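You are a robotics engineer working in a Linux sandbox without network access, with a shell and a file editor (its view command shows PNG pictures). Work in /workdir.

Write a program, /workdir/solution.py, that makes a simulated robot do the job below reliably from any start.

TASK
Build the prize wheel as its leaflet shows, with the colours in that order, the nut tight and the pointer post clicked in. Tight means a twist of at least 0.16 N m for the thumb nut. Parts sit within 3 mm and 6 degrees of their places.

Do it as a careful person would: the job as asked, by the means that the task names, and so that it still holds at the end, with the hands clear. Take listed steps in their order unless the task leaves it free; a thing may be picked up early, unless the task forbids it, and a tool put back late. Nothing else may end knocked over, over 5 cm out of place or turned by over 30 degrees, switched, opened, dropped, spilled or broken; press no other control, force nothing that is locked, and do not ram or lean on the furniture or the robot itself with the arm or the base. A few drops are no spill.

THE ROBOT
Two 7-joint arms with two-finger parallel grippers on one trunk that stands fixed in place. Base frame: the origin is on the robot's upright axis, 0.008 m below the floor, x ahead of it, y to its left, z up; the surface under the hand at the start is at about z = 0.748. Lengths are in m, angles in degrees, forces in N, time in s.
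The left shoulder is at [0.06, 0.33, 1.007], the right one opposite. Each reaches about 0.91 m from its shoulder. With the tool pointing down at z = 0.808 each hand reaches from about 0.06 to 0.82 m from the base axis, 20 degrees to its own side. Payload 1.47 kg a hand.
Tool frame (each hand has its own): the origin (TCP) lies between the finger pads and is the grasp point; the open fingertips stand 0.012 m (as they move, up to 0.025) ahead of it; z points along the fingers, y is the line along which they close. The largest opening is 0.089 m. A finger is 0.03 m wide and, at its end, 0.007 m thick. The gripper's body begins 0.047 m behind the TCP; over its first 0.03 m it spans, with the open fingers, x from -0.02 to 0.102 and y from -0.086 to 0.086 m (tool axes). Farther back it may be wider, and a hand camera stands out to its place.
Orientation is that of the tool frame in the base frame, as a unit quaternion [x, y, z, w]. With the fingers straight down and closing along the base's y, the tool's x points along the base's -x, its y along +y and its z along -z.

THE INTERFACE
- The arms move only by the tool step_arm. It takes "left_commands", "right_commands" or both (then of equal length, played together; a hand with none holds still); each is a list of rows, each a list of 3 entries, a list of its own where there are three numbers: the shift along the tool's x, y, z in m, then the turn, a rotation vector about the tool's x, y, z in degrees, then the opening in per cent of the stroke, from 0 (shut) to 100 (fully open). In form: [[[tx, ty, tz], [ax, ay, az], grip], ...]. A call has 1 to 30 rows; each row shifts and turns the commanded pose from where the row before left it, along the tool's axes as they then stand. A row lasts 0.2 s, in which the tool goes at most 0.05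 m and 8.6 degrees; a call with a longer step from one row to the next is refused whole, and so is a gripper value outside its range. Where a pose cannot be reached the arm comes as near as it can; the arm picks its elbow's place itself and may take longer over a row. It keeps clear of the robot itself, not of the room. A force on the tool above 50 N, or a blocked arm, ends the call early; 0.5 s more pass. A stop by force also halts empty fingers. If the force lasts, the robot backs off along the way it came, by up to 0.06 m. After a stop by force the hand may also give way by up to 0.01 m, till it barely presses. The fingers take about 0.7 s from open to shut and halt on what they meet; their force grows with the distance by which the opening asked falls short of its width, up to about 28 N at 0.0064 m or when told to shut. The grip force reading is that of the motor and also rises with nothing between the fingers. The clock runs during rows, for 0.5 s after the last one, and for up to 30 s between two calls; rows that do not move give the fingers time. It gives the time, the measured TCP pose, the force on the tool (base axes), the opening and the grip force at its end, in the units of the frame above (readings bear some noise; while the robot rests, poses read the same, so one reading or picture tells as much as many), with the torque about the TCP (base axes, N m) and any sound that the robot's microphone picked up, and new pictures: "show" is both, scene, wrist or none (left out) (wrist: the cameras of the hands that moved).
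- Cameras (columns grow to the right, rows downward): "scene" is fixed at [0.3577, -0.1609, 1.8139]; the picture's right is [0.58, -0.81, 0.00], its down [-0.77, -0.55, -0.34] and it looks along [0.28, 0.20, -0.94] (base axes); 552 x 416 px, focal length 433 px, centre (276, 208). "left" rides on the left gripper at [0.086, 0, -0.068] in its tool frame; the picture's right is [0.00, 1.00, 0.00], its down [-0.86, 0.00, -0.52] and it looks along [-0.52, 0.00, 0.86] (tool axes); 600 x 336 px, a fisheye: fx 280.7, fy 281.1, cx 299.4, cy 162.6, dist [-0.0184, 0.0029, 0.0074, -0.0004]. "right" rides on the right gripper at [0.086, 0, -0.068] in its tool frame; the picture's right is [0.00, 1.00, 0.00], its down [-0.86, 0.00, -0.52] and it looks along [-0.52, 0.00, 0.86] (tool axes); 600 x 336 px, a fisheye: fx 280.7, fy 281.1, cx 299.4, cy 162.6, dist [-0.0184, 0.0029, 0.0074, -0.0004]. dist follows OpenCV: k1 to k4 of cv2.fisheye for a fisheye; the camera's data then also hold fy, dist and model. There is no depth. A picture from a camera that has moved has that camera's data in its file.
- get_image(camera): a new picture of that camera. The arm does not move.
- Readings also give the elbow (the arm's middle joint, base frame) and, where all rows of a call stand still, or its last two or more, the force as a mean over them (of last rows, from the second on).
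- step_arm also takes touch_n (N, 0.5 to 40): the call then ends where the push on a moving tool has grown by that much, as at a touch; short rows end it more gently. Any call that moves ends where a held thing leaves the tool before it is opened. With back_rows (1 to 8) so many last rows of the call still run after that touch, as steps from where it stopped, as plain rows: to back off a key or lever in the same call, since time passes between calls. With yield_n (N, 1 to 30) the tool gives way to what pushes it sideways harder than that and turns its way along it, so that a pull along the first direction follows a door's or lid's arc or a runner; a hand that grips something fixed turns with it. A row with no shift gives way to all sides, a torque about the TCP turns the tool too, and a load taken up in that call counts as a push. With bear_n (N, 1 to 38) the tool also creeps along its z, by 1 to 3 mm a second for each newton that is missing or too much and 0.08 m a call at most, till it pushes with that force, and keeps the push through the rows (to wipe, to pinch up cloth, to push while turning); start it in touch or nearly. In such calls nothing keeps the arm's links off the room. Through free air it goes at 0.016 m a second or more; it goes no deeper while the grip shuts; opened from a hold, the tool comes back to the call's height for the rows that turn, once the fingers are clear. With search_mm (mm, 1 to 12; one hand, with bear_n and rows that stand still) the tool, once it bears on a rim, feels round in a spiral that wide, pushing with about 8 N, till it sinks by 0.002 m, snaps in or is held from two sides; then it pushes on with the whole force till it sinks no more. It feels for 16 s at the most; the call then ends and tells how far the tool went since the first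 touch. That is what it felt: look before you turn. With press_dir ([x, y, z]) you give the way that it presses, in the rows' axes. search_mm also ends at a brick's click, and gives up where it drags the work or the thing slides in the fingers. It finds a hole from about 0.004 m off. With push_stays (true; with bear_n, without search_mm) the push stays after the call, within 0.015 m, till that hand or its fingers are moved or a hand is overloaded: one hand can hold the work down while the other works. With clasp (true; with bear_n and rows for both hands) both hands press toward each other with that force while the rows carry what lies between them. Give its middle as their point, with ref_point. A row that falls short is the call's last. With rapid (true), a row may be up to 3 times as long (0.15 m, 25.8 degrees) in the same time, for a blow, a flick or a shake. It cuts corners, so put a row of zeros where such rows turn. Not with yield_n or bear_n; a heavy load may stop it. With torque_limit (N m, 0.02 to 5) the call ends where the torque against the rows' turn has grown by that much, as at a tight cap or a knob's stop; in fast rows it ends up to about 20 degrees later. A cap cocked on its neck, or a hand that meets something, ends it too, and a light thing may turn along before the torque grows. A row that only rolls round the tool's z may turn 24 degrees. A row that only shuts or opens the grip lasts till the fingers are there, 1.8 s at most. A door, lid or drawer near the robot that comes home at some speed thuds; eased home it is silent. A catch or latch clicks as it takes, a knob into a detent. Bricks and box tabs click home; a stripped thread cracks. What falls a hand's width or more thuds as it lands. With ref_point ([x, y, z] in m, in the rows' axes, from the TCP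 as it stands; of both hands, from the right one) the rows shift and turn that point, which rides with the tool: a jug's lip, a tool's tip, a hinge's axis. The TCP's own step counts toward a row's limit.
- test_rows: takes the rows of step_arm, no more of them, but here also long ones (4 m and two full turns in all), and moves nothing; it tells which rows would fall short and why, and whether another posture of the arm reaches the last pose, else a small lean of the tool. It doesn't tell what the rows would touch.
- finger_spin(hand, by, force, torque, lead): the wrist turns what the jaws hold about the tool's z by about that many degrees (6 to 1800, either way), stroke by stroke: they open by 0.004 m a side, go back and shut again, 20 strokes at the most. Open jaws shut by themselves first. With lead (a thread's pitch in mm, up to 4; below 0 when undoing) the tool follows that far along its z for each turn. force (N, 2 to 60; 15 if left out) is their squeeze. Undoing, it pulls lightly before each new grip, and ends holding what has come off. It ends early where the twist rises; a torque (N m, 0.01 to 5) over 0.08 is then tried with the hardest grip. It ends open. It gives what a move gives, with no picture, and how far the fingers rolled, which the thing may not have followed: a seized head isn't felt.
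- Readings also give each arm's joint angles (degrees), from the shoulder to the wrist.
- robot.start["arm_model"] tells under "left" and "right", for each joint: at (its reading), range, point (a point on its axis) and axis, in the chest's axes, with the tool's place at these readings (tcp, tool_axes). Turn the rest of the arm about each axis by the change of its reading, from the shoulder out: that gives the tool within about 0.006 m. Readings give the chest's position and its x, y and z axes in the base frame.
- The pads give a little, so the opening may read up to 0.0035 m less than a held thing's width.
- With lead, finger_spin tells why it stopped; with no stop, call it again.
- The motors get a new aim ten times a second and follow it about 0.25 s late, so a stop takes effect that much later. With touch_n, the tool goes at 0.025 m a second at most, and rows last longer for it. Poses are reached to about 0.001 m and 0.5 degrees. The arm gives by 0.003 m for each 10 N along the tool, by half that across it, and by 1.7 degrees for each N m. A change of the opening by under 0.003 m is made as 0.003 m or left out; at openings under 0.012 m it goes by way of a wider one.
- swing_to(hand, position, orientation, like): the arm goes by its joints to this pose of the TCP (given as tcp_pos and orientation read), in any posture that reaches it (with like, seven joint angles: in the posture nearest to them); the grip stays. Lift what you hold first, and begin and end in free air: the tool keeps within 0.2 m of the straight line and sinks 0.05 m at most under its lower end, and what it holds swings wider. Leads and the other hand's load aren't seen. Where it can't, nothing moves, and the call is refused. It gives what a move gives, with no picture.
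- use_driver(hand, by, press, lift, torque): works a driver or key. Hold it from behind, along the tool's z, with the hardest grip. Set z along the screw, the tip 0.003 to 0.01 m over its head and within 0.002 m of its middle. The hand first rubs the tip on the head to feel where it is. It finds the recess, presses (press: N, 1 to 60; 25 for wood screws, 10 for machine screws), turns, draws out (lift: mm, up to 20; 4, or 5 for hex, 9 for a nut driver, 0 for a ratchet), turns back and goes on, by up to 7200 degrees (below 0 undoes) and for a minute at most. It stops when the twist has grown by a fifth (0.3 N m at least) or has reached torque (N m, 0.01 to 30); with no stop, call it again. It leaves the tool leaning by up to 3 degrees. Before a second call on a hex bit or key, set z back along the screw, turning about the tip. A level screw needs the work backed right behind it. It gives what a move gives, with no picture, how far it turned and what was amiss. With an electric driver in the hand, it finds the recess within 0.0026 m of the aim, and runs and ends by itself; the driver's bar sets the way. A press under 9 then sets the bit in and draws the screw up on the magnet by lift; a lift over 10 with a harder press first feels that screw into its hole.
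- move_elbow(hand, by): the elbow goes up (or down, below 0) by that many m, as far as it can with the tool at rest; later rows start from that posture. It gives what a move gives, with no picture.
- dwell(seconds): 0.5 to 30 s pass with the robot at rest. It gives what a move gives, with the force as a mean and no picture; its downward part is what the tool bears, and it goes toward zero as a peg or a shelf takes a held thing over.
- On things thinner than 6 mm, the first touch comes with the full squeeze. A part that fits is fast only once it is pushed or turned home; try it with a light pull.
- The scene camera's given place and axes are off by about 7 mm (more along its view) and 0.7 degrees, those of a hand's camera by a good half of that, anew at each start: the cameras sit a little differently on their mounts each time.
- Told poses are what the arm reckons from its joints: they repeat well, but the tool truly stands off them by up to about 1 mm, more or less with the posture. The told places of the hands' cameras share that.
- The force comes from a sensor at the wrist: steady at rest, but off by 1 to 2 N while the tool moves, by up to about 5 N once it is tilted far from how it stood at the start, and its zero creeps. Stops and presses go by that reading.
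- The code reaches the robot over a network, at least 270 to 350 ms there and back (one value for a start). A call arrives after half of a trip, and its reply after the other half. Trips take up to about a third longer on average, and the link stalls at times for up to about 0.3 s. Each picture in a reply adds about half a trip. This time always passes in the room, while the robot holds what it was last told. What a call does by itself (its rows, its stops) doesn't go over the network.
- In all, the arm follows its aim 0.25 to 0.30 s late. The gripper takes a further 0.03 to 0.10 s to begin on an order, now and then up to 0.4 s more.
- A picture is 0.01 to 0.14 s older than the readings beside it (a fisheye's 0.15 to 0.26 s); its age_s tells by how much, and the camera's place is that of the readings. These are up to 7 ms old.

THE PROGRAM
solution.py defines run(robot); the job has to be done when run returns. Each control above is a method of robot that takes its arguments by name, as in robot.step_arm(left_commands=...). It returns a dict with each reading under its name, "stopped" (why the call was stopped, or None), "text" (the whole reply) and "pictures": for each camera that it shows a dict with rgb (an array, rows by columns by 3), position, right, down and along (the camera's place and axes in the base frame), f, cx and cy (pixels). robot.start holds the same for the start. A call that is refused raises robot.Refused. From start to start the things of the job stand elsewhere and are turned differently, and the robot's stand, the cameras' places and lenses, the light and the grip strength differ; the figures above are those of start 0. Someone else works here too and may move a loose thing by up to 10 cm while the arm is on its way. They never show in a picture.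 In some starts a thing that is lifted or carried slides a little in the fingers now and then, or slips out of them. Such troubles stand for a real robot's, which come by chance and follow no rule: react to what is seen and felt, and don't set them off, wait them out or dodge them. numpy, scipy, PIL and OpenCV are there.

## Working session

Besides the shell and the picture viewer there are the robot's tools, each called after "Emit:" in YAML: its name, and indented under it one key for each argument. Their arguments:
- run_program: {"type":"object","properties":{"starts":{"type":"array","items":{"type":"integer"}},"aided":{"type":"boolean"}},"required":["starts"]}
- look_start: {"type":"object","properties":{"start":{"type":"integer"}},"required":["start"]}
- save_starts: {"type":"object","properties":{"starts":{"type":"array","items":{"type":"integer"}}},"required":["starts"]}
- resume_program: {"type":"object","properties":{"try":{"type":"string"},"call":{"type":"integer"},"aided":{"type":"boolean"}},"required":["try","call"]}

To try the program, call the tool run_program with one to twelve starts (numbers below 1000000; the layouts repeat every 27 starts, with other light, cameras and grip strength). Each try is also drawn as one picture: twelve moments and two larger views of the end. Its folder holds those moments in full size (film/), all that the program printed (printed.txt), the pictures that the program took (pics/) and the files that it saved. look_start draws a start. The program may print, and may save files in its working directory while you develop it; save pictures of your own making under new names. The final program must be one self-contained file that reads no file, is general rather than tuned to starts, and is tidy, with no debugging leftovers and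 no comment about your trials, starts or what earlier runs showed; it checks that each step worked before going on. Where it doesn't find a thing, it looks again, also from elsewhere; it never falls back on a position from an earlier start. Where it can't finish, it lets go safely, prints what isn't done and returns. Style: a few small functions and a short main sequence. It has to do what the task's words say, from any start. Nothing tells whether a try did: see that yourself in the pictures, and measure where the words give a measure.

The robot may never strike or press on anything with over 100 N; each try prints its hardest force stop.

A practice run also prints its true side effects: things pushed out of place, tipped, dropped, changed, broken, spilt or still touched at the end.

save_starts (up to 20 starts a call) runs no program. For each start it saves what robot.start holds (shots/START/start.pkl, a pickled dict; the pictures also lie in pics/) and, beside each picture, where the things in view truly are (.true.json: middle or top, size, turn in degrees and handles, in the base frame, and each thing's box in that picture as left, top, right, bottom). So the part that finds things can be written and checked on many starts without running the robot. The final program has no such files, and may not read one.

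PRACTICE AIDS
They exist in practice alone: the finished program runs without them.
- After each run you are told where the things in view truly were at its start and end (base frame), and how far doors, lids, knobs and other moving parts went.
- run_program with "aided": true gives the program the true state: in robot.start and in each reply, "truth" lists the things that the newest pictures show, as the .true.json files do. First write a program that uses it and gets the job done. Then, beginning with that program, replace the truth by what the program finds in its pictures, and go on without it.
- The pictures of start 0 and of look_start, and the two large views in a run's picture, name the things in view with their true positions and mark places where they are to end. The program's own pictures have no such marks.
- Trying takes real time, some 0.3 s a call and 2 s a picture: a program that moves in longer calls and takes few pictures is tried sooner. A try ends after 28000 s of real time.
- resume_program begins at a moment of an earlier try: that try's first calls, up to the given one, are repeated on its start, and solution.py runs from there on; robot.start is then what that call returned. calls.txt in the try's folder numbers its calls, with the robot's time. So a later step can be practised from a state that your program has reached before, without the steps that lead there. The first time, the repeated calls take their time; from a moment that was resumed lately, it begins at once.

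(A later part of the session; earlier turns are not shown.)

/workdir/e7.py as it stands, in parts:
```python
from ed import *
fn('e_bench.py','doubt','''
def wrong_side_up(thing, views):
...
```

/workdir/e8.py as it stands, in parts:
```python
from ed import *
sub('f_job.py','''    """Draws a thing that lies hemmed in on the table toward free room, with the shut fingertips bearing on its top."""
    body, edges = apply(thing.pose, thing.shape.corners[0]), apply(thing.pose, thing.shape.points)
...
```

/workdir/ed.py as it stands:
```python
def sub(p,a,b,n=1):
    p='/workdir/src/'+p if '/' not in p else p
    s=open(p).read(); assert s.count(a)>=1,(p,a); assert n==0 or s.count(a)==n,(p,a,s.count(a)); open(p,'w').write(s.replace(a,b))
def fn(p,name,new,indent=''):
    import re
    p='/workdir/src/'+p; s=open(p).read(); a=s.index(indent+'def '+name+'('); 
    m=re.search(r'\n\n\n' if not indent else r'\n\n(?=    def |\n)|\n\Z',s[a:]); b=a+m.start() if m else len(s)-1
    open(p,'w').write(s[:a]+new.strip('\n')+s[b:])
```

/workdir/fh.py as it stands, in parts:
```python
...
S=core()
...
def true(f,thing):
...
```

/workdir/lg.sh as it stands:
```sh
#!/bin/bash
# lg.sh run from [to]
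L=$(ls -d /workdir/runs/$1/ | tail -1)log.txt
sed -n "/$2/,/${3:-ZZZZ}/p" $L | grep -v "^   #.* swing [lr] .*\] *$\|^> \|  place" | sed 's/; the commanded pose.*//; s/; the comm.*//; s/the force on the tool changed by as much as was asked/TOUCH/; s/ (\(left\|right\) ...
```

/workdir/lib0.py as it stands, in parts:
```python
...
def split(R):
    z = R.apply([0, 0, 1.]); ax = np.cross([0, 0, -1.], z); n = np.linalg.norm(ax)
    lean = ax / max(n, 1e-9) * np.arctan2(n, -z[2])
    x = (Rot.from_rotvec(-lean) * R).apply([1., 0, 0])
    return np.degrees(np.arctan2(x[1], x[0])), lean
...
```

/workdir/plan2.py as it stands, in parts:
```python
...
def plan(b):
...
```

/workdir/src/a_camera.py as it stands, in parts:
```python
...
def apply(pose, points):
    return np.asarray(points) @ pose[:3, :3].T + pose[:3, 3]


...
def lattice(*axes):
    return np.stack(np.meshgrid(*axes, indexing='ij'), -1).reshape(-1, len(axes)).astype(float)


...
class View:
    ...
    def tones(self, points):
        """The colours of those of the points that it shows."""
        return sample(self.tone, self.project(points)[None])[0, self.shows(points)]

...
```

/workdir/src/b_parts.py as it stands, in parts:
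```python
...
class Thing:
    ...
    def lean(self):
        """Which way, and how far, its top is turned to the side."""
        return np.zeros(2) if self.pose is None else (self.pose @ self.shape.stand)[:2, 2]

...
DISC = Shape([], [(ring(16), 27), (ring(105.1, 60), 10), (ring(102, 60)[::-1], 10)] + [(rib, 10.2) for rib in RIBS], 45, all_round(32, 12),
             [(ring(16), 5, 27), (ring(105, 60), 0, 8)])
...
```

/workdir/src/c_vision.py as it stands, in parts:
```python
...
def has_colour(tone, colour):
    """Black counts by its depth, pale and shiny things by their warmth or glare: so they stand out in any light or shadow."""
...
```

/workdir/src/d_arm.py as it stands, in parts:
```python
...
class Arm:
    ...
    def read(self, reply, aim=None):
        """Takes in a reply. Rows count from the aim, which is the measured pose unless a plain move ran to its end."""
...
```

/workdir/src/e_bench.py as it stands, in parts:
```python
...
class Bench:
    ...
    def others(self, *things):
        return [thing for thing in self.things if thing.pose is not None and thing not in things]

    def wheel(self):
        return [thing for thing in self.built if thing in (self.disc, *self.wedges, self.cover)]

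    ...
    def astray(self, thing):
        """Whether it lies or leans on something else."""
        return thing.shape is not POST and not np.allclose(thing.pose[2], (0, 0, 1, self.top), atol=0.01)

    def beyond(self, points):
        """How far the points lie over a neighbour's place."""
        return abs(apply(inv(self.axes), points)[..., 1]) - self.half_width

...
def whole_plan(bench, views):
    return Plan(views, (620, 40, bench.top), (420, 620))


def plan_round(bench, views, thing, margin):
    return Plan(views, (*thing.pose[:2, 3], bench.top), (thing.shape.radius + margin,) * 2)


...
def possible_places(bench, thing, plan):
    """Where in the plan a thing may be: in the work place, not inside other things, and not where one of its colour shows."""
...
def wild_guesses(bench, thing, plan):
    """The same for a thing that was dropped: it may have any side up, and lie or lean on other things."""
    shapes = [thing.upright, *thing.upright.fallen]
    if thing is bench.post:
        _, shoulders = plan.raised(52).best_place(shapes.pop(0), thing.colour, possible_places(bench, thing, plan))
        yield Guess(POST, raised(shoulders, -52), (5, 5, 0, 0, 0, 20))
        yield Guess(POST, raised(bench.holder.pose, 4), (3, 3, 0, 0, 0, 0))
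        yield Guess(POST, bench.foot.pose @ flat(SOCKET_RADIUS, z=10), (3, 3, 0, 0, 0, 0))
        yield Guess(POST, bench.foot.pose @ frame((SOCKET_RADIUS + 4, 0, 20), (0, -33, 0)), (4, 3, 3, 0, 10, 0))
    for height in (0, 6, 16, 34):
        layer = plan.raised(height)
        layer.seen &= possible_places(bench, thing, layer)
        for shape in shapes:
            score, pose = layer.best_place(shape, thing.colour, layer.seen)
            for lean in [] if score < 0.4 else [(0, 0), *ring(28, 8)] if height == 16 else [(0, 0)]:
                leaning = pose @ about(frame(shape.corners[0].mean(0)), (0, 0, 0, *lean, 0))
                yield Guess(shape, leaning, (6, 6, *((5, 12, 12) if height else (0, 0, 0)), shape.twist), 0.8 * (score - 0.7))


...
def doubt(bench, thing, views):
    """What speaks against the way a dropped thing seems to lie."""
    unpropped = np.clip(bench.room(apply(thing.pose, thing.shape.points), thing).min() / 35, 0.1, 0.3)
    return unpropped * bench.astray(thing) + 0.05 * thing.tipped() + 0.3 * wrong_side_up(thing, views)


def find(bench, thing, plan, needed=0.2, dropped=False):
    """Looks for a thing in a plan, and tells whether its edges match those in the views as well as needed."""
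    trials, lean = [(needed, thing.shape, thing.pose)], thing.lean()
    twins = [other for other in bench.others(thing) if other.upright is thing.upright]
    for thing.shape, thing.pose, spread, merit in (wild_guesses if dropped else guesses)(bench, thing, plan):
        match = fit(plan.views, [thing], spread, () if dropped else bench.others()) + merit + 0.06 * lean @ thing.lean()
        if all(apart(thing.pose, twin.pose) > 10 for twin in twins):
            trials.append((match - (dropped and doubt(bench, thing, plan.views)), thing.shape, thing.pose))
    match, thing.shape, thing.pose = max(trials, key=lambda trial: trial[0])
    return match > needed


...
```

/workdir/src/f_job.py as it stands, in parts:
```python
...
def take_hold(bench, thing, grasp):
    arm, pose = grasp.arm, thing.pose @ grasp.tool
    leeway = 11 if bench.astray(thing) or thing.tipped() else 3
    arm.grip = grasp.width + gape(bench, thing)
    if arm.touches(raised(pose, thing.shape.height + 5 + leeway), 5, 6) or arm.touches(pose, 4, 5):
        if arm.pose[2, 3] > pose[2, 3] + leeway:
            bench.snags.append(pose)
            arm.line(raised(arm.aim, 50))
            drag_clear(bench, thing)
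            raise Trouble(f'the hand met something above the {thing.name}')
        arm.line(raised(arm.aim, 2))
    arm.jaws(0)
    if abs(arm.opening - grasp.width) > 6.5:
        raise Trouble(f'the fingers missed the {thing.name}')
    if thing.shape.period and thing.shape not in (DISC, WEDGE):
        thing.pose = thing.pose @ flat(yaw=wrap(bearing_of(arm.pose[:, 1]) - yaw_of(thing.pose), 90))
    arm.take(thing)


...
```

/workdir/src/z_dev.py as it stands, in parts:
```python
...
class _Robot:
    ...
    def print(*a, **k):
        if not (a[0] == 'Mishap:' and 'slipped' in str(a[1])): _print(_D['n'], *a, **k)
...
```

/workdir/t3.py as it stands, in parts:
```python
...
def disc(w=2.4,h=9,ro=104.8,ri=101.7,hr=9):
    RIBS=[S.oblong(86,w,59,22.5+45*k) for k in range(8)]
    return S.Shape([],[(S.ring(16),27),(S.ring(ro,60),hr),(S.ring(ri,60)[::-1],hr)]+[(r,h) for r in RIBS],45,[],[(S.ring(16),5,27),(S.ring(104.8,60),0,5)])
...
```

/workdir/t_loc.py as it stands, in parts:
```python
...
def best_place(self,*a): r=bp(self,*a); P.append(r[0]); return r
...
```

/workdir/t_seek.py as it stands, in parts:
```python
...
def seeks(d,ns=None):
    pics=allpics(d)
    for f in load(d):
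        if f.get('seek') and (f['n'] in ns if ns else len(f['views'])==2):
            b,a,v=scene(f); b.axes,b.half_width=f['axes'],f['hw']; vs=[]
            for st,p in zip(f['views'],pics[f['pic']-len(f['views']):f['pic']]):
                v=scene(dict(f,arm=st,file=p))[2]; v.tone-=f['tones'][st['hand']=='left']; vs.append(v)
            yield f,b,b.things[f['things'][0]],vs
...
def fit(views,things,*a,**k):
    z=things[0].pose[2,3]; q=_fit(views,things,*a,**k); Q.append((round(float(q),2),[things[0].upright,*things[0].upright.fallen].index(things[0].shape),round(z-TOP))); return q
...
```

```bash
cd /workdir && sed -n '/> assemble pointer/,$p' runs/064_start2713/log.txt | awk '/^   #/{n=$2} /^DROP|TROUBLE|SKIP|FIND|^< relay|^> (drag|lead|true_up)/{print n, $0}' | cut -c1-175 | head -40
```

```text
 < relay_grasp pointer foot 9.4 ('right', 0, 10) cpu 1.9
983 DROP pointer 0 3 h 69 err [ 29.1 -19.6  69. ] 130.1 tilt 90
985 ! TROUBLE set_down right the pointer slipped out
994   FIND pointer False shape 0 [ 631.8 -146.    69.1] 70 lean 42 err [ 28.9 -20.6  68.6] 130.0 tilt 90 [(0.3, 0, 17), (0.27, 3, 6), (0.25, 3, 19), (0.24, 4, 17)]
1013   FIND pointer True shape 3 [ 610.3 -138.4    0. ] 117 lean 0 err [  7.5 -13.   -0.5] 177.4 tilt 90 [(0.34, 0, 17), (0.33, 0, 17), (0.33, 0, 17), (0.32, 0, 17)]
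1017   FIND pointer False shape 3 [ 610.3 -138.4    0. ] 117 lean 0 err [  7.5 -13.   -0.5] 177.4 tilt 90 [(0.28, 3, 16), (0.27, 3, 34), (0.27, 3, 6), (0.25, 1, 12)]
1037   FIND pointer True shape 3 [ 609.5 -139.4    0. ] 116 lean 0 err [  6.6 -13.9  -0.5] 176.1 tilt 90 [(0.38, 0, 17), (0.37, 0, 17), (0.36, 1, 16), (0.35, 1, 16)]
1042   FIND pointer True shape 3 [ 611.1 -141.     0. ] 119 lean 0 err [  8.3 -15.6  -0.5] 178.9 tilt 90 [(0.28, 3, 6), (0.27, 3, 34), (0.25, 3, 19), (0.25, 3, 19)]
1042 < relay_grasp pointer foot 38.6 ('right', -18, 0) cpu 1.7
1062   FIND pointer False shape 0 [483.5   2.   11.1] 30 lean 90 err [-13.3  -7.8  10.6] -179.0 tilt 90 [(0.36, 0, 16), (0.35, 0, 17), (0.34, 3, 16), (0.34, 3, 6)]
1078   FIND pointer True shape 0 [647.2 202.9   0. ] 160 lean 0 err [150.4 193.1  -0.5] -48.7 tilt 90 [(0.35, 0, 17), (0.34, 0, 17), (0.33, 3, 0), (0.33, 0, 17)]
1085   FIND pointer True shape 0 [473.9  -5.2   0. ] -140 lean 0 err [-22.9 -15.   -0.5] 11.4 tilt 90 [(0.5, 3, 6), (0.49, 3, 16), (0.48, 3, 0), (0.47, 3, 19)]
1095   FIND pointer True shape 3 [474.7  -1.7   0. ] -150 lean 0 err [-22.1 -11.6  -0.5] 0.6 tilt 90 [(0.4, 3, 16), (0.4, 3, 6), (0.37, 3, 0), (0.3, 3, 19)]
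1095 < relay_grasp pointer foot 3.5 ('right', 180, 0) cpu 1.9
1112   FIND pointer True shape 3 [478.    1.4   0. ] -28 lean 0 err [ 20.6 -11.8  -0.5] 1.9 tilt 90 [(0.34, 3, 6), (0.31, 3, 16), (0.31, 3, 0), (0.28, 1, 6)]
1112 < relay_grasp pointer foot 61.2 ('right', 180, -30) cpu 1.0
1135   FIND pointer True shape 0 [474.3  -8.6   0. ] -162 lean 0 err [-1.   0.1 -0.5] 0.5 tilt 0 [(0.68, 0, 34), (0.68, 0, 16), (0.67, 0, 17), (0.66, 0, 0)]
1172   FIND pointer True shape 0 [461.4  41.1   0. ] -140 lean 0 err [-1.2  1.  -0.5] 0.0 tilt 0 [(0.74, 0, 17), (0.73, 0, 17), (0.72, 0, 17), (0.72, 0, 16)]
1216   FIND pointer True shape 0 [ 528.9 -218.6    0. ] -152 lean 0 err [-1.1 -0.1 -0.5] 0.3 tilt 0 [(0.7, 0, 17), (0.69, 0, 17), (0.69, 0, 17), (0.68, 0, 16)]
1249 SKIP pointer
1249 > true_up 
```

```bash
cd /workdir && sed -n '/> assemble cover/,/> assemble pointer/p' runs/064_start2713/log.txt | awk '/^   #/{n=$2} /^DROP|TROUBLE|SKIP|FIND|^< relay|^> (drag|lead|true_up)/{print n, $0}' | cut -c1-175 | head -70
```

```text
333 ! TROUBLE lift left a part is stuck
347   FIND cover False shape 0 [634.3 -13.3  57.5] -4 lean 2 err [-1.7 -0.3  4. ] -0.0 tilt 180 [(0.54, 2, 20), (0.54, 1, 20), (0.54, 1, 20), (0.52, 2, 20)]
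366   FIND cover True shape 2 [ 253.1 -346.6    0. ] 96 lean 0 err [-382.9 -333.6  -53.5] 155.6 tilt 180 [(0.55, 2, 20), (0.53, 1, 20), (0.5, 1, 20), (0.49, 2, 20)]
371   FIND cover True shape 2 [ 261.1 -346.7    0. ] 89 lean 0 err [-374.9 -333.7  -53.5] 149.2 tilt 180 [(0.53, 2, 6), (0.53, 1, 6), (0.45, 2, 34), (0.45, 1, 34)]
371 < relay_grasp cover disc 12.9 ('left', 180, 10) cpu 3.6
386   FIND cover True shape 1 [ 261.3 -346.2    0. ] -94 lean 0 err [-374.7 -333.2  -53.5] -33.9 tilt 180 [(0.53, 2, 6), (0.53, 1, 6), (0.47, 2, 16), (0.46, 2, 20)]
386 < relay_grasp cover disc 62.9 ('left', 180, -30) cpu 2.7
401   FIND cover False shape 1 [ 262.4 -346.1    0. ] -94 lean 0 err [-373.6 -333.1  -53.5] -33.9 tilt 180 [(0.53, 2, 6), (0.53, 1, 6), (0.45, 2, 20), (0.44, 2, 34)]
419   FIND cover True shape 2 [ 255.  -338.8    0. ] 89 lean 0 err [-381.  -325.8  -53.5] 149.3 tilt 180 [(0.55, 2, 20), (0.55, 1, 20), (0.54, 1, 20), (0.53, 2, 20)]
424   FIND cover True shape 2 [ 260.6 -346.6    0. ] 85 lean 0 err [-375.4 -333.6  -53.5] 144.6 tilt 180 [(0.52, 1, 6), (0.51, 2, 6), (0.46, 2, 20), (0.46, 1, 20)]
424 < relay_grasp cover disc 11.2 ('left', 180, 10) cpu 3.6
439   FIND cover True shape 2 [ 261.  -346.4    0. ] 86 lean 0 err [-375.  -333.4  -53.5] 146.1 tilt 180 [(0.53, 2, 6), (0.53, 1, 6), (0.46, 2, 20), (0.46, 2, 16)]
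439 < relay_grasp cover disc 11.2 ('left', 180, 10) cpu 4.0
454   FIND cover False shape 2 [ 266.1 -349.3    0. ] 86 lean 0 err [-369.9 -336.3  -53.5] 146.1 tilt 180 [(0.45, 2, 34), (0.45, 1, 20), (0.45, 1, 20), (0.44, 1, 34)]
472   FIND cover True shape 2 [ 252.9 -346.3    0. ] 94 lean 0 err [-383.1 -333.3  -53.5] 153.6 tilt 180 [(0.53, 1, 20), (0.51, 2, 20), (0.51, 1, 6), (0.49, 2, 20)]
477   FIND cover True shape 2 [ 261.  -346.6    0. ] 89 lean 0 err [-375.  -333.6  -53.5] 149.2 tilt 180 [(0.54, 2, 6), (0.53, 1, 6), (0.47, 2, 34), (0.44, 2, 20)]
477 < relay_grasp cover disc 12.8 ('left', 180, 10) cpu 3.6
492   FIND cover False shape 2 [ 254.8 -348.3    0. ] 89 lean 0 err [-381.2 -335.3  -53.5] 149.2 tilt 180 [(0.53, 1, 6), (0.45, 2, 20), (0.43, 2, 34), (0.43, 1, 34)]
510   FIND cover True shape 1 [ 257.2 -339.5    0. ] -92 lean 0 err [-378.8 -326.5  -53.5] -32.0 tilt 180 [(0.53, 2, 20), (0.53, 2, 20), (0.53, 1, 20), (0.52, 2, 20)]
515   FIND cover True shape 2 [ 261.  -346.6    0. ] 87 lean 0 err [-375.  -333.6  -53.5] 147.3 tilt 180 [(0.54, 1, 6), (0.53, 2, 6), (0.48, 2, 20), (0.47, 1, 20)]
515 < relay_grasp cover disc 11.2 ('left', 180, 10) cpu 3.7
530   FIND cover False shape 2 [ 265.6 -349.1    0. ] 87 lean 0 err [-370.4 -336.1  -53.5] 147.3 tilt 180 [(0.53, 1, 6), (0.46, 1, 20), (0.45, 1, 20), (0.43, 2, 34)]
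548   FIND cover True shape 2 [ 269.  -344.7    8.2] 85 lean 41 err [-367.  -331.7  -45.2] 145.5 tilt 180 [(0.55, 1, 20), (0.54, 2, 20), (0.53, 2, 20), (0.53, 1, 6)]
553   FIND cover True shape 1 [ 249.  -345.9    0. ] -96 lean 0 err [-387.  -332.9  -53.5] -35.7 tilt 180 [(0.54, 2, 6), (0.54, 1, 6), (0.45, 1, 16), (0.44, 2, 20)]
553 < relay_grasp cover disc 65.5 ('left', 180, -30) cpu 2.8
560 SKIP cover
576 DROP nut 0 3 h 69 err [ 2.  10.  68.8] -0.0 tilt 0
578 ! TROUBLE bring disc the nut slipped out
596   FIND nut True shape 0 [495.4 239.4   0. ] 0 lean 0 err [-0.6  0.4 -0.5] 0.0 tilt 0 [(0.76, 2, 17), (0.76, 2, 17), (0.74, 2, 17), (0.74, 2, 16)]
618 ! TROUBLE slide_on left the nut does not go on
642   FIND nut True shape 0 [619.5 200.5   0. ] 0 lean 0 err [-0.5  0.5 -0.5] -0.0 tilt 0 [(0.74, 2, 17), (0.73, 2, 17), (0.73, 2, 17), (0.72, 2, 17)]
666 ! TROUBLE screw_on left the nut did not take the thread
681 ! TROUBLE screw_on left the nut did not take the thread
705   FIND nut True shape 0 [620.2 198.9   0. ] 0 lean 0 err [-0.8 -0.1 -0.5] -0.0 tilt 0 [(0.75, 2, 17), (0.74, 2, 34), (0.74, 2, 17), (0.74, 2, 17)]
726 ! TROUBLE screw_on left the nut did not take the thread
742 ! TROUBLE screw_on left the nut did not take the thread
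766   FIND nut True shape 2 [621.2 199.6   0. ] 0 lean 0 err [-0.8  0.6 -0.5] -0.0 tilt 0 [(0.69, 2, 17), (0.68, 2, 17), (0.68, 2, 17), (0.68, 2, 16)]
766 < relay_grasp nut disc 49.7 ('right', 180, -30) cpu 1.3
794   FIND nut True shape 0 [501.5  30.6   0. ] 0 lean 0 err [-0.5 -0.4 -0.5] 0.0 tilt 0 [(0.74, 2, 17), (0.74, 2, 17), (0.73, 2, 17), (0.72, 2, 34)]
816 ! TROUBLE slide_on right the nut does not go on
816 ! TROUBLE assemble nut disc the nut could not be put in place
816 SKIP nut
825 > true_up 
830 > lead_by_peg yellow wedge
851 DROP post 4 5 h 52 err [43.1 52.4 51.5] -25.9 tilt 90
853 ! TROUBLE bring foot the post slipped out
862   FIND post False shape 0 [760.9 -15.8  53. ] -4 lean 0 err [42.9 52.2 52.5] -25.7 tilt 90 [(0.37, 2, 34), (0.37, 2, 17), (0.37, 2, 0), (0.36, 2, 6)]
881   FIND post True shape 0 [765.7 -21.7  12.7] -4 lean 49 err [47.7 46.3 12.3] -25.9 tilt 90 [(0.51, 2, 21), (0.5, 2, 17), (0.49, 2, 14), (0.45, 1, 17)]
885   FIND post True shape 0 [763.6 -20.8  20.2] -4 lean 34 err [45.6 47.2 19.7] -25.9 tilt 90 [(0.34, 1, 34), (0.33, 1, 13), (0.32, 2, 21), (0.32, 2, 14)]
909 ! TROUBLE slide_on right the post does not go on
919 ! TROUBLE slide_on right the post does not go on
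929 ! TROUBLE slide_on right the post does not go on
939 ! TROUBLE slide_on right the post does not go on
949 ! TROUBLE slide_on right the post does not go on
959 ! TROUBLE slide_on right the post does not go on
959 ! TROUBLE assemble post foot the post could not be put in place
959 SKIP post
```

```bash
cd /workdir && W=170 ./lg.sh 064_start2713 "# 885 " "# 912 "; python - <<'E'
import cv2,numpy as np,glob
ims=[cv2.imread(f'/workdir/runs/064_start2713/seek_{n}.jpg') for n in (862,885)]
f=sorted(glob.glob('/workdir/runs/064_start2713/fit_89*.jpg')+glob.glob('/workdir/runs/064_start2713/fit_90*.jpg')); print(f)
a=np.vstack(ims); b=[cv2.resize(cv2.imread(x),(714,600)) for x in f[-1:]]
cv2.imwrite('/workdir/v/a.png',np.hstack([a]+b))
E
```

```text
# 885 2215.4 r 2 show: wrist [646.9 -24.2 944.6] F [-0.4, 0.0, 0.0] Tz -0.04 w 88.3 
 FIND post True shape 0 [763.6 -20.8 20.2] -4 lean 34 err [45.6 47.2 19.7] -25.9 tilt 90 [(0.34, 1, 34), (0.33, 1, 13), (0.32, 2, 21), (0.32, 2, 14)]
< best_grasp post 25.1 (right, 180, 20) cpu 0.0
# 888 2226.3 r 2 show: wrist [723.2 -17.7 898.8] F [-0.6, 0.7, -0.3] Tz -0.05 w 68.5 
 fit post 1 0.46 [-5.6 1.8 0. ] [ 0. -0. -0.] at [759.1 -18.8 761.6] -3.9 err [41.1 49.2 16.6] -25.9 tilt 90 
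< locate post True
# 889 2227.9 r 3 touch_n: 6 [724.9 -15.9 889.3] F [-0.4, 0.6, 0.0] Tz -0.04 w 31.6 
# 890 2232.8 r 20 touch_n: 5 [725. -16.6 810.9] F [-0.7, 0.8, -0.1] Tz -0.04 w 31.6 
# 891 2234.1 r 1 [724.9 -16.6 810.8] F [-0.6, 0.8, -0.2] Tz -0.05 w 12.0 
# 892 2236.2 r 6 touch_n: 7 [724.9 -16.7 833.9] F [-1.0, 0.5, -0.7] Tz -0.05 w 12.0 
# 893 2237.7 r 3 touch_n: 7 [725.6 -16.7 845.2] F [-0.7, 0.4, -1.2] Tz -0.04 w 12.0 
< fetch post foot 25.1 (right, 180, 20) cpu 0.1
# 902 2256.9 r 22 touch_n: 3 [761.7 -27.9 811.4] F [-0.2, 0.8, -0.4] Tz -0.06 w 12.0 
# 903 2258.4 r 3 [761.6 -27.8 848.9] F [-0.5, 0.3, 0.1] Tz -0.04 w 12.0 
# 905 2260.8 r 2 show: wrist [761.7 -21.6 849.4] F [-0.8, 0.5, -0.1] Tz -0.05 w 12.0 
 fit post 1 0 [-0. 0. 0.] [0. 0. 0.] at [760.6 -21.8 789.4] 176.3 err [42.6 46.2 44.4] -25.7 tilt 90 
 fit foot 2 0.34 [ 2.3 -0.4 0. ] [0. 0. 0.1] at [637.5 -13.9 744.5] -3.8 err [ 1.7 -1. -0.5] 0.2 tilt 0 
# 906 2262.5 r 3 touch_n: 5 [764.1 -21.9 837.2] F [-0.7, 0.3, 0.0] Tz -0.04 w 12.0 
# 907 2266.2 r 14 touch_n: 3 [763.8 -22.4 808.2] F [-0.4, 1.3, -0.2] Tz -0.08 w 12.0 
# 908 2267.3 r 1 touch_n: 3 [763.9 -22.3 808.3] F [-0.6, 0.9, -0.2] Tz -0.06 w 12.0 
# 909 2268.4 r 1 touch_n: 3 [763.9 -22.4 808.3] F [-0.4, 0.9, -0.1] Tz -0.06 w 12.0 
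! TROUBLE slide_on right the post does not go on
# 910 2273.5 r 21 touch_n: 7 [763.9 -22.3 889.2] F [-0.8, 0.7, -0.4] Tz -0.06 w 12.0 
# 912 2280.8 r 22 touch_n: 3 [764. -27.7 813. ] F [-0.8, 1.0, 0.0] Tz -0.07 w 12.0 
['/workdir/runs/064_start2713/fit_905.jpg']
```

View /workdir/v/a.png

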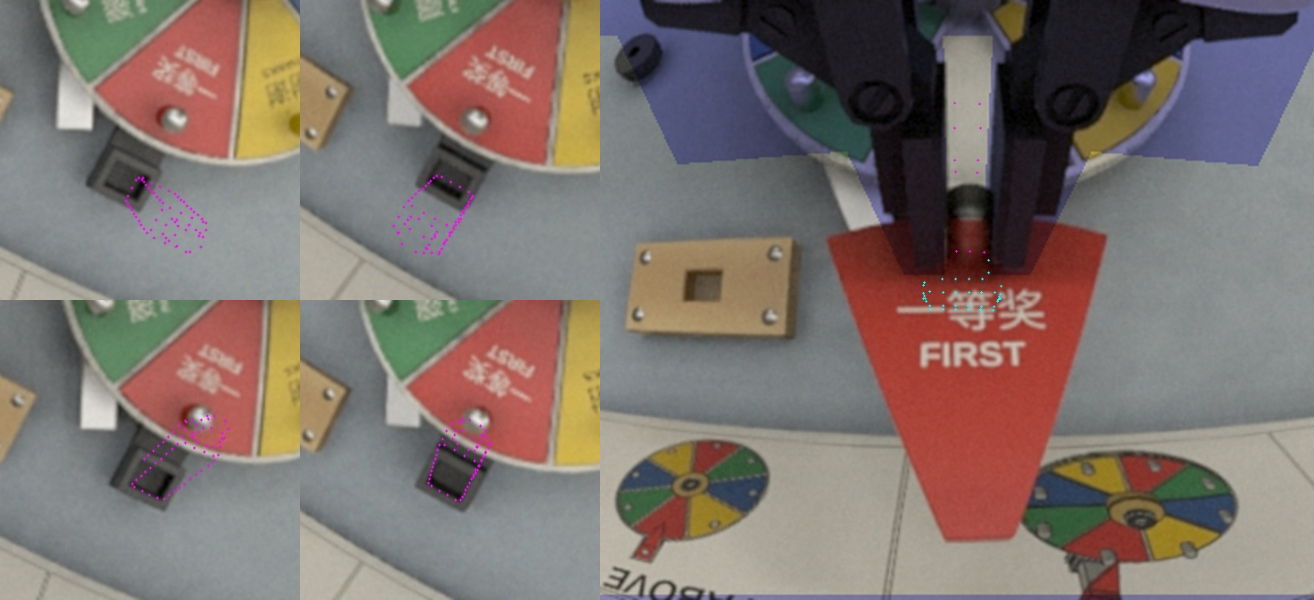

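```bash
cd /workdir && cat t_hyp.py t_hyp2.py; ls -la hyp*.pkl; grep -h -B1 -A0 "^> lift " runs/05[5-9]*/log.txt runs/06*/log.txt | head -0; python - <<'E'
import glob,re,collections
W=collections.defaultdict(list)
for f in glob.glob('/workdir/runs/0[456]*/log.txt'):
    name=None;last=None
    for l in open(f):
        if l.startswith('> take_hold'): name=l.split()[-1]
        elif l.startswith('   #') and name:
            m=re.search(r' w ([\d.]+)',l); last=m and float(m[1])
        elif l.startswith('> lift') and name: W[name].append(last); name=None
        elif l.startswith('!'): name=None
for k,v in W.items(): print(k,sorted(collections.Counter(round(x) for x in v if x).items()))
E
```

```text
from t_seek import *
import t_seek
S.fit=t_seek._fit
_bp=S.Plan.best_place; last=[0]
def bp(self,*a):
    r=_bp(self,*a); last[0]=float(r[0]); return r
S.Plan.best_place=bp
out=[]; k=0
for d in sorted(glob.glob('runs/*')):
    try: G=seeks(d); first=next(G)
    except Exception as e: continue
    import itertools
    for f,b,t,vs in itertools.chain([first],G):
        k+=1
        if k%2!=int(sys.argv[1]): continue
        plan=S.plan_round(b,vs,t,200); at=t.pose; H=[]
        twins=[o for o in b.others(t) if o.upright is t.upright]
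        tr=[x for x in f['truth'] if all(w in x['name'] for w in t.name.split()) and not (t.name=='pointer' and 'post' in x['name'])]
        for t.shape,t.pose,spread in S.wild_guesses(b,t,plan):
            q=S.fit(vs,[t],spread)
            if not all(S.apart(t.pose,w.pose)>10 for w in twins): continue
            c=S.apply(t.pose,np.vstack(t.shape.corners)); P=S.apply(t.pose,t.shape.points)
            H.append(dict(q=q,score=last[0],doubt=S.doubt(b,t,vs),tipped=t.tipped(),astray=b.astray(t),gap=b.room(P,t).min(),low=c[:,2].min()-b.top,mid=(c.min(0)+c.max(0))/2,pose=t.pose,shape=[t.upright,*t.upright.fallen].index(t.shape),away=S.apart(at,t.pose)))
        out.append(dict(run=d,n=f['n'],name=t.name,truth=tr,aided=bool(f['truth']),H=H,at=at,top=b.top,twins=[w.pose for w in twins]))
    pickle.dump(out,open(f'/tmp/hyp{sys.argv[1]}.pkl','wb'))
print(len(out))
import pickle,numpy as np,itertools,collections
np.set_printoptions(suppress=True,precision=2,linewidth=200)
D=pickle.load(open('hyp0.pkl','rb'))+pickle.load(open('hyp1.pkl','rb'))
A=[s for s in D if s['aided']]
for s in A:
    tr=[np.array(t['centre'])*1000 for t in s['truth']]
    if 'wedge' in s['name']: tr=[c for c in tr if all(np.linalg.norm((w@[-28.8,0,0,1])[:2]-c[:2])>6 for w in s['twins'])]
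    s['tr']=tr
    for h in s['H']: h['err']=min([np.linalg.norm(h['mid'][:2]-c[:2]) for c in tr]+[999])
lim=lambda s: 35 if 'wedge' in s['name'] else 20
def ev(f,need):
    c=collections.Counter()
    for s in A:
        h=max(s['H'],key=f,default=None); can=any(x['err']<lim(s) for x in s['H'])
        r='none' if h is None or f(h)<=need else 'exact' if h['err']<7 else 'near' if h['err']<lim(s) else 'false'
        c[r+('' if can else '*')]+=1
    return dict(sorted(c.items()))
if __name__=='__main__':
    print(len(D),len(A)); print('old',ev(lambda h:h['q']-h['doubt'],.35))
    for k in (.5,1,1.5):
        for need in (.25,.35): print(k,need,ev(lambda h:h['q']-h['doubt']+k*(h['score']-.7),need))
    for k in (1,2):
        for need in (.25,.35): print('clip',k,need,ev(lambda h:h['q']-h['doubt']+k*min(h['score']-.7,0),need))
    for name in ('bearing','disc','wedge','cover','nut','post','pointer'):
        T=[];F=[]
        for s in A:
            if name not in s['name']: continue
            for L,ok in ((T,True),(F,False)):
                H=[h for h in s['H'] if (h['err']<lim(s))==ok]
                if H: h=max(H,key=lambda h:h['q']-h['doubt']); L.append((h['q']-h['doubt'],h['score'],min(h['gap'],h['low'])))
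        print(name,len(T),len(F)); 
        for L in (T,F):
            if L: print('   ',*np.percentile(L,[5,25,50,75,95],axis=0).T)
-rw-r--r-- 1 agent agent 2621474 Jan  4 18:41 hyp0.pkl
-rw-r--r-- 1 agent agent 2639049 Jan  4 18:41 hyp1.pkl
bearing [(37, 31), (38, 9), (39, 22), (40, 29)]
disc [(31, 63), (32, 19)]
wedge [(12, 712)]
cover [(50, 9), (51, 30), (52, 53)]
nut [(28, 34), (29, 37), (30, 62)]
post [(10, 1), (12, 1), (13, 4), (14, 1), (18, 97)]
pointer [(22, 28), (24, 103), (28, 1), (32, 4), (63, 16)]
```

```bash
cd /workdir && cp -r src src_bak9 && cat > e9.py <<'E'
from ed import *
sub('f_job.py','if abs(arm.opening - grasp.width) > 6.5:','if abs(arm.opening - grasp.width) > min(0.3 * grasp.width, 6.5):')
sub('e_bench.py','''    def beyond(self, points):''','''    def under_wheel(self, points):
        local = apply(inv(self.disc.pose), points) if self.disc in self.built else np.zeros_like(points)
        return (norm(local[..., :2], axis=-1) < DISC.radius) & (local[..., 2] < 0)

    def beyond(self, points):''')
sub('e_bench.py','''        layer.seen &= possible_places(bench, thing, layer)
        for shape in shapes:
            score, pose = layer.best_place(shape, thing.colour, layer.seen)''','''        possible = layer.seen & possible_places(bench, thing, layer)
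        layer.seen = possible & ~bench.under_wheel(layer.points)
        for shape in shapes:
            score, pose = layer.best_place(shape, thing.colour, possible)''')
sub('e_bench.py','''        match = fit(plan.views, [thing], spread, () if dropped else bench.others()) + merit + 0.06 * lean @ thing.lean()''','''        hiding = bench.others() if not dropped else () if bench.astray(thing) else bench.wheel()
        match = fit(plan.views, [thing], spread, hiding) + merit + 0.06 * lean @ thing.lean()''')
E
python e9.py; python t_seek.py 064_start2713:862:885 063_start2704:$(grep -B1 "FIND nut" runs/063_start2704/log.txt | awk '/^   #/{print $2}' | head -3 | paste -sd:)
```

```text
064_start2713 862 post 0 z 22 lean 35 yaw -4 ('true', 90, 202.0, [27, 48, 42]) [(0.37, 2, 34), (0.37, 2, 17), (0.37, 2, 0)] 4
064_start2713 885 post 0 z 20 lean 34 yaw -4 ('true', 90, 202.0, [27, 48, 40]) [(0.34, 1, 34), (0.34, 1, 13), (0.32, 2, 21)] 4
063_start2704 611 nut 1 z 34 lean 81 yaw 81 ('true', 180, 209.0, [155, -81, 41]) [(0.53, 2, 6), (0.51, 1, 18), (0.5, 1, 18)] 2
063_start2704 630 nut 1 z 0 lean 90 yaw -73 ('true', 180, 209.0, [-343, 241, 7]) [(0.39, 1, 18), (0.39, 1, 18), (0.39, 1, 16)] 8
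063_start2704 638 nut 1 z 0 lean 90 yaw -177 ('true', 180, 209.0, [-350, 170, 7]) [(0.49, 1, 18), (0.49, 1, 16), (0.48, 1, 18)] 2
```

View /workdir/v/a.png

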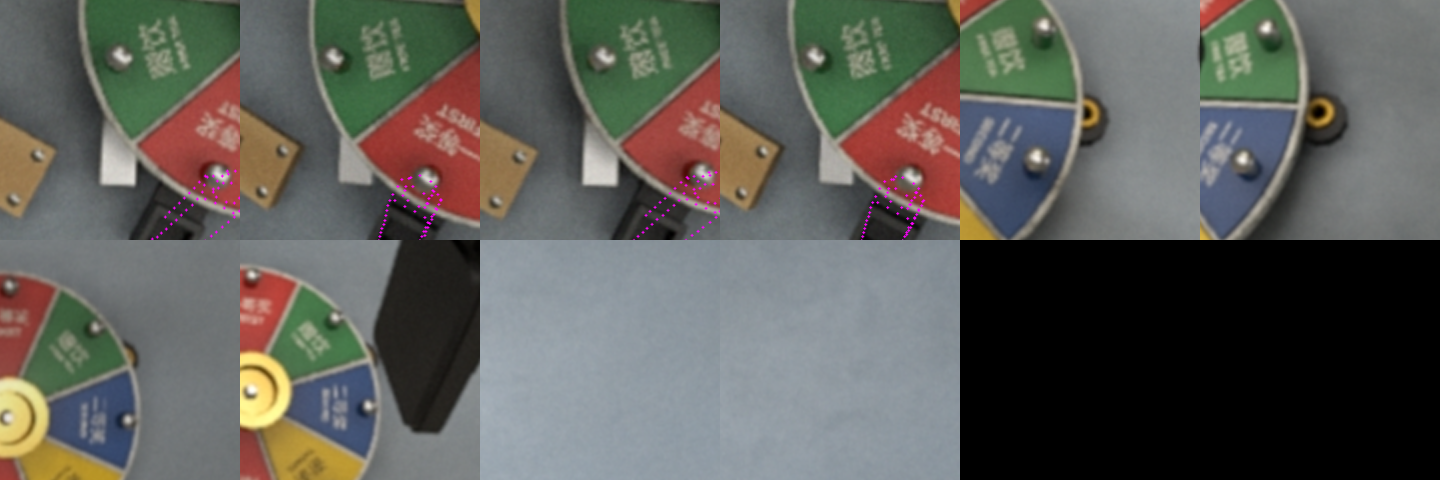

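```bash
cd /workdir && python - <<'E'
from ed import *
sub('/workdir/t_seek.py',"b.axes,b.half_width=f['axes'],f['hw']; vs=[]","b.axes,b.half_width=f['axes'],f['hw']; vs=[]; b.built=[b.things[i] for i in f.get('built',[0])]")
E
cat > t_g2.py <<'E'
from t_seek import *
import t_seek
S.fit=t_seek._fit
for arg in sys.argv[1:]:
    d,*ns=arg.split(':')
    for f,b,t,vs in seeks('runs/'+d,[int(n) for n in ns]):
        plan=S.plan_round(b,vs,t,200) if len(vs)==2 else S.whole_plan(b,vs); tr=np.array(true(f,t)[1]['centre'])*1000; R=[]
        for t.shape,t.pose,spread,merit in S.wild_guesses(b,t,plan):
            z=t.pose[2,3]-b.top
            q=S.fit(vs,[t],spread,() if b.astray(t) else b.wheel()); c=S.apply(t.pose,np.vstack(t.shape.corners)); c=(c.min(0)+c.max(0))/2
            R.append((round(float(q+merit-S.doubt(b,t,vs)),2),'q',round(float(q),2),'score',round(float(merit/.8+.7),2),'shape',[t.upright,*t.upright.fallen].index(t.shape),'z',round(z),np.int32(c-tr).tolist()))
        R.sort(reverse=True); print(d,f['n'])
        for i,r in enumerate(R):
            if i<3 or r[8]==0: print('  ',*r)
E
python t_g2.py 064_start2713:862:885 063_start2704:611
```

```text
064_start2713 862
   0.37 q 0.51 score 0.59 shape 1 z 0 [1, -2, -1]
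   0.35 q 0.43 score 0.66 shape 2 z 0 [1, -2, 1]
   0.33 q 0.33 score 0.7 shape 0 z 20 [27, 48, 42]
   0.26 q 0.26 score 0.7 shape 0 z 0 [23, 7, 27]
064_start2713 885
   0.32 q 0.32 score 0.7 shape 0 z 20 [27, 48, 40]
   0.26 q 0.26 score 0.7 shape 0 z 10 [39, 48, 37]
   0.25 q 0.25 score 0.7 shape 0 z 0 [19, 6, 27]
   0.16 q 0.22 score 0.68 shape 2 z 0 [137, -153, 1]
   0.14 q 0.29 score 0.57 shape 1 z 0 [-1, 1, -1]
063_start2704 611
   0.37 q 0.59 score 0.49 shape 2 z 0 [-1, 0, 0]
   0.37 q 0.53 score 0.49 shape 0 z 0 [0, 1, 0]
   0.32 q 0.51 score 0.65 shape 1 z 18 [67, 4, 19]
   0.26 q 0.37 score 0.62 shape 1 z 0 [79, -6, 7]
```

```bash
cd /workdir && grep -c "FIND post" runs/*/log.txt | grep -v ":0" | tr '\n' ' '; cat > t_g3.py <<'E'
from t_seek import *
import t_seek,glob
S.fit=t_seek._fit
for d in sorted(glob.glob('runs/*')):
    try:
      if 'FIND post' not in open(d+'/log.txt').read(): continue
      seen=[]
      for f,b,t,vs in seeks(d):
        if t.name!='post': continue
        tr=true(f,t); c0=np.array(tr[1]['centre'])*1000 if tr else np.zeros(3)
        if tr and any(np.linalg.norm(c0-s)<3 for s in seen): continue
        seen.append(c0)
        plan=S.plan_round(b,vs,t,200); R=[]
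        for t.shape,t.pose,spread,merit in S.wild_guesses(b,t,plan):
            if t.shape is not S.POST: break
            q=S.fit(vs,[t],spread,b.wheel()); c=S.apply(t.pose,np.vstack(t.shape.corners)); c=(c.min(0)+c.max(0))/2
            P=S.apply(t.pose,S.lattice((-3,0,3),(-6,-3,0,3,6),range(20,57,6)))
            col=np.mean([S.has_colour(v.tones(P),'steel').mean() for v in vs if len(v.tones(P))] or [0])
            R.append(f"{q:.2f}/{col:.2f}{'*' if np.linalg.norm(c-c0)<10 else ' '}")
        print(d[5:],f['n'],tr and tr[1]['tilt'],*R)
    except Exception as e: print(d,repr(e)[:60])
E
timeout 560 python t_g3.py
```

```text
runs/025_start3/log.txt:6 runs/026_start3/log.txt:23 runs/028_start20/log.txt:6 runs/028_start3/log.txt:7 runs/028_start9/log.txt:3 runs/029_start20/log.txt:6 runs/029_start9/log.txt:4 runs/040_start2707/log.txt:1 runs/046_start2725/log.txt:11 runs/053_start2705/log.txt:4 runs/054_start237508/log.txt:15 runs/056_start237508/log.txt:2 runs/063_start2704/log.txt:4 runs/063_start2707/log.txt:2 runs/063_start2713/log.txt:6 runs/063_start2723/log.txt:3 runs/064_start2713/log.txt:3 runs/003_start0 FileNotFoundError(2, 'No such file or directory')
runs/004_start0 FileNotFoundError(2, 'No such file or directory')
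runs/005_start0 FileNotFoundError(2, 'No such file or directory')
runs/006_start0 FileNotFoundError(2, 'No such file or directory')
runs/007_start0 FileNotFoundError(2, 'No such file or directory')
runs/008_start0 FileNotFoundError(2, 'No such file or directory')
runs/009_start0 FileNotFoundError(2, 'No such file or directory')
runs/010_start0 FileNotFoundError(2, 'No such file or directory')
runs/011_start10 FileNotFoundError(2, 'No such file or directory')
runs/011_start12 FileNotFoundError(2, 'No such file or directory')
runs/011_start14 FileNotFoundError(2, 'No such file or directory')
runs/011_start15 FileNotFoundError(2, 'No such file or directory')
runs/011_start18 FileNotFoundError(2, 'No such file or directory')
runs/011_start2 FileNotFoundError(2, 'No such file or directory')
runs/011_start22 FileNotFoundError(2, 'No such file or directory')
runs/011_start25 FileNotFoundError(2, 'No such file or directory')
runs/011_start4 FileNotFoundError(2, 'No such file or directory')
runs/011_start7 FileNotFoundError(2, 'No such file or directory')
025_start3 655 0 0.56/0.83* 0.23/0.02  0.31/0.09  0.37/0.22 
026_start3 707 58 0.26/1.07  0.26/0.02  0.34/0.75  0.40/0.53 
028_start20 608 90 0.17/-0.01  0.20/0.00  0.27/0.04  0.35/0.29 
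028_start3 774 90 0.30/0.37  0.24/0.01  0.30/0.10  0.37/0.35 
028_start9 830 90 0.21/0.94  0.23/0.01  0.28/0.01  0.28/0.20 
028_start9 853 90 0.21/0.81  0.00/0.00  0.00/0.00  0.00/0.00 
028_start9 872 0 0.59/1.03* 0.00/0.00  0.00/0.00  0.00/0.00 
029_start20 581 90 0.29/1.03  0.19/0.01  0.24/0.06  0.31/0.28 
029_start9 1137 62 0.15/1.14  0.21/0.01  0.28/0.24  0.31/0.30 
029_start9 1160 90 0.26/0.13  0.00/0.00  0.00/0.00  0.00/0.00 
029_start9 1204 0 0.56/1.02* 0.00/0.00  0.00/0.00  0.00/0.00 
040_start2707 342 None 0.35/0.01  0.45/1.09  0.00/0.00  0.00/0.00 
runs/042_start2724 FileNotFoundError(2, 'No such file or directory')
046_start2725 463 None 0.16/0.50  0.13/-0.29  0.31/0.22  0.22/0.35 
046_start2725 486 None 0.27/0.46  0.15/0.61  0.30/0.00  0.20/0.19 
046_start2725 500 None 0.20/0.38  0.15/-0.14  0.29/-0.37  0.20/0.38 
046_start2725 521 None 0.24/0.62  0.12/0.55  0.24/-0.27  0.24/-0.23 
046_start2725 543 None 0.21/0.47  0.15/-0.08  0.23/-0.30  0.19/-0.13 
046_start2725 566 None 0.48/0.15  0.05/0.04  0.23/0.29  0.18/0.16 
046_start2725 585 None 0.12/0.59  0.11/-0.36  0.26/-0.49  0.26/0.24 
046_start2725 611 None 0.25/0.56  0.00/0.00  0.00/0.00  0.00/0.00 
046_start2725 635 None 0.31/0.64  0.08/0.69  0.12/0.48  0.25/0.74 
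runs/048_start162024 FileNotFoundError(2, 'No such file or directory')
runs/048_start243017 FileNotFoundError(2, 'No such file or directory')
runs/048_start324013 FileNotFoundError(2, 'No such file or directory')
runs/048_start405021 FileNotFoundError(2, 'No such file or directory')
runs/048_start486007 FileNotFoundError(2, 'No such file or directory')
runs/048_start567018 FileNotFoundError(2, 'No such file or directory')
runs/048_start648011 FileNotFoundError(2, 'No such file or directory')
runs/048_start729014 FileNotFoundError(2, 'No such file or directory')
runs/048_start810022 FileNotFoundError(2, 'No such file or directory')
runs/048_start81012 FileNotFoundError(2, 'No such file or directory')
runs/048_start891006 FileNotFoundError(2, 'No such file or directory')
runs/048_start972020 FileNotFoundError(2, 'No such file or directory')
runs/049_start324013 FileNotFoundError(2, 'No such file or directory')
runs/050_start324013 FileNotFoundError(2, 'No such file or directory')
runs/051_start324013 FileNotFoundError(2, 'No such file or directory')
runs/052_start324013 FileNotFoundError(2, 'No such file or directory')
053_start2705 363 None 0.26/0.70  0.10/0.12  0.11/0.32  0.10/0.23 
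053_start2705 383 None 0.17/0.83  0.11/0.20  0.15/-0.49  0.17/-0.09 
053_start2705 412 None 0.15/0.34  0.00/0.00  0.00/0.00  0.00/0.00 
053_start2705 449 None 0.13/0.29  0.00/0.00  0.00/0.00  0.00/0.00 
054_start237508 355 None 0.27/-0.06  0.20/0.02  0.27/1.11  0.72/1.20 
054_start237508 378 None 0.29/1.10  0.12/0.10  0.17/0.61  0.55/1.08 
054_start237508 393 None 0.12/0.86  0.20/0.05  0.21/0.82  0.66/1.17 
054_start237508 416 None 0.25/0.42  0.12/0.18  0.17/0.62  0.58/1.11 
054_start237508 436 None 0.37/0.36  0.23/0.04  0.30/1.10  0.77/1.18 
054_start237508 459 None 0.25/0.48  0.12/0.09  0.17/0.63  0.57/1.11 
054_start237508 480 None 0.40/0.22  0.18/0.05  0.30/1.09  0.77/1.17 
054_start237508 503 None 0.26/0.47  0.12/0.08  0.17/0.61  0.59/1.09 
054_start237508 519 None 0.38/-0.17  0.20/0.05  0.29/1.10  0.74/1.19 
054_start237508 542 None 0.24/0.46  0.13/0.09  0.17/0.61  0.55/1.11 
056_start237508 320 None 0.21/0.24  0.22/0.03  0.27/1.06  0.72/1.19 
056_start237508 337 None 0.35/-0.28  0.22/0.02  0.27/1.05  0.73/1.19 
runs/059_start114569 FileNotFoundError(2, 'No such file or directory')
runs/059_start153170 FileNotFoundError(2, 'No such file or directory')
runs/059_start170751 FileNotFoundError(2, 'No such file or directory')
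runs/059_start353626 FileNotFoundError(2, 'No such file or directory')
runs/059_start368798 FileNotFoundError(2, 'No such file or directory')
runs/059_start597465 FileNotFoundError(2, 'No such file or directory')
runs/059_start601739 FileNotFoundError(2, 'No such file or directory')
runs/059_start660308 FileNotFoundError(2, 'No such file or directory')
runs/059_start704913 FileNotFoundError(2, 'No such file or directory')
runs/059_start787216 FileNotFoundError(2, 'No such file or directory')
runs/059_start914967 FileNotFoundError(2, 'No such file or directory')
runs/059_start963956 FileNotFoundError(2, 'No such file or directory')
063_start2704 1197 72 0.07/0.12  0.37/1.18  0.22/-0.07  0.29/0.22 
063_start2704 1213 90 0.29/-0.03  0.36/1.11  0.21/-0.09  0.30/0.30 
063_start2704 1238 90 0.29/1.10  0.00/0.00  0.00/0.00  0.00/0.00 
063_start2704 1267 0 0.63/1.02* 0.00/0.00  0.00/0.00  0.00/0.00 
063_start2707 503 90 0.19/0.50  0.24/0.11  0.44/0.03  0.62/0.05 
063_start2707 528 0 0.60/1.01* 0.00/0.00  0.13/0.03  0.26/0.18 
063_start2713 779 90 0.17/0.73  0.18/0.01  0.28/0.04  0.34/0.25 
063_start2713 804 90 0.16/0.69  0.20/0.00  0.27/0.06  0.33/0.26 
063_start2723 484 90 0.28/1.01  0.20/0.07  0.30/0.08  0.30/0.31 
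063_start2723 506 90 0.35/1.06  0.00/0.00  0.00/0.00  0.00/0.00 
063_start2723 537 0 0.58/1.00* 0.00/0.00  0.00/0.00  0.00/0.00 
064_start2713 862 90 0.26/0.85  0.18/0.03  0.25/0.07  0.33/0.29 
```

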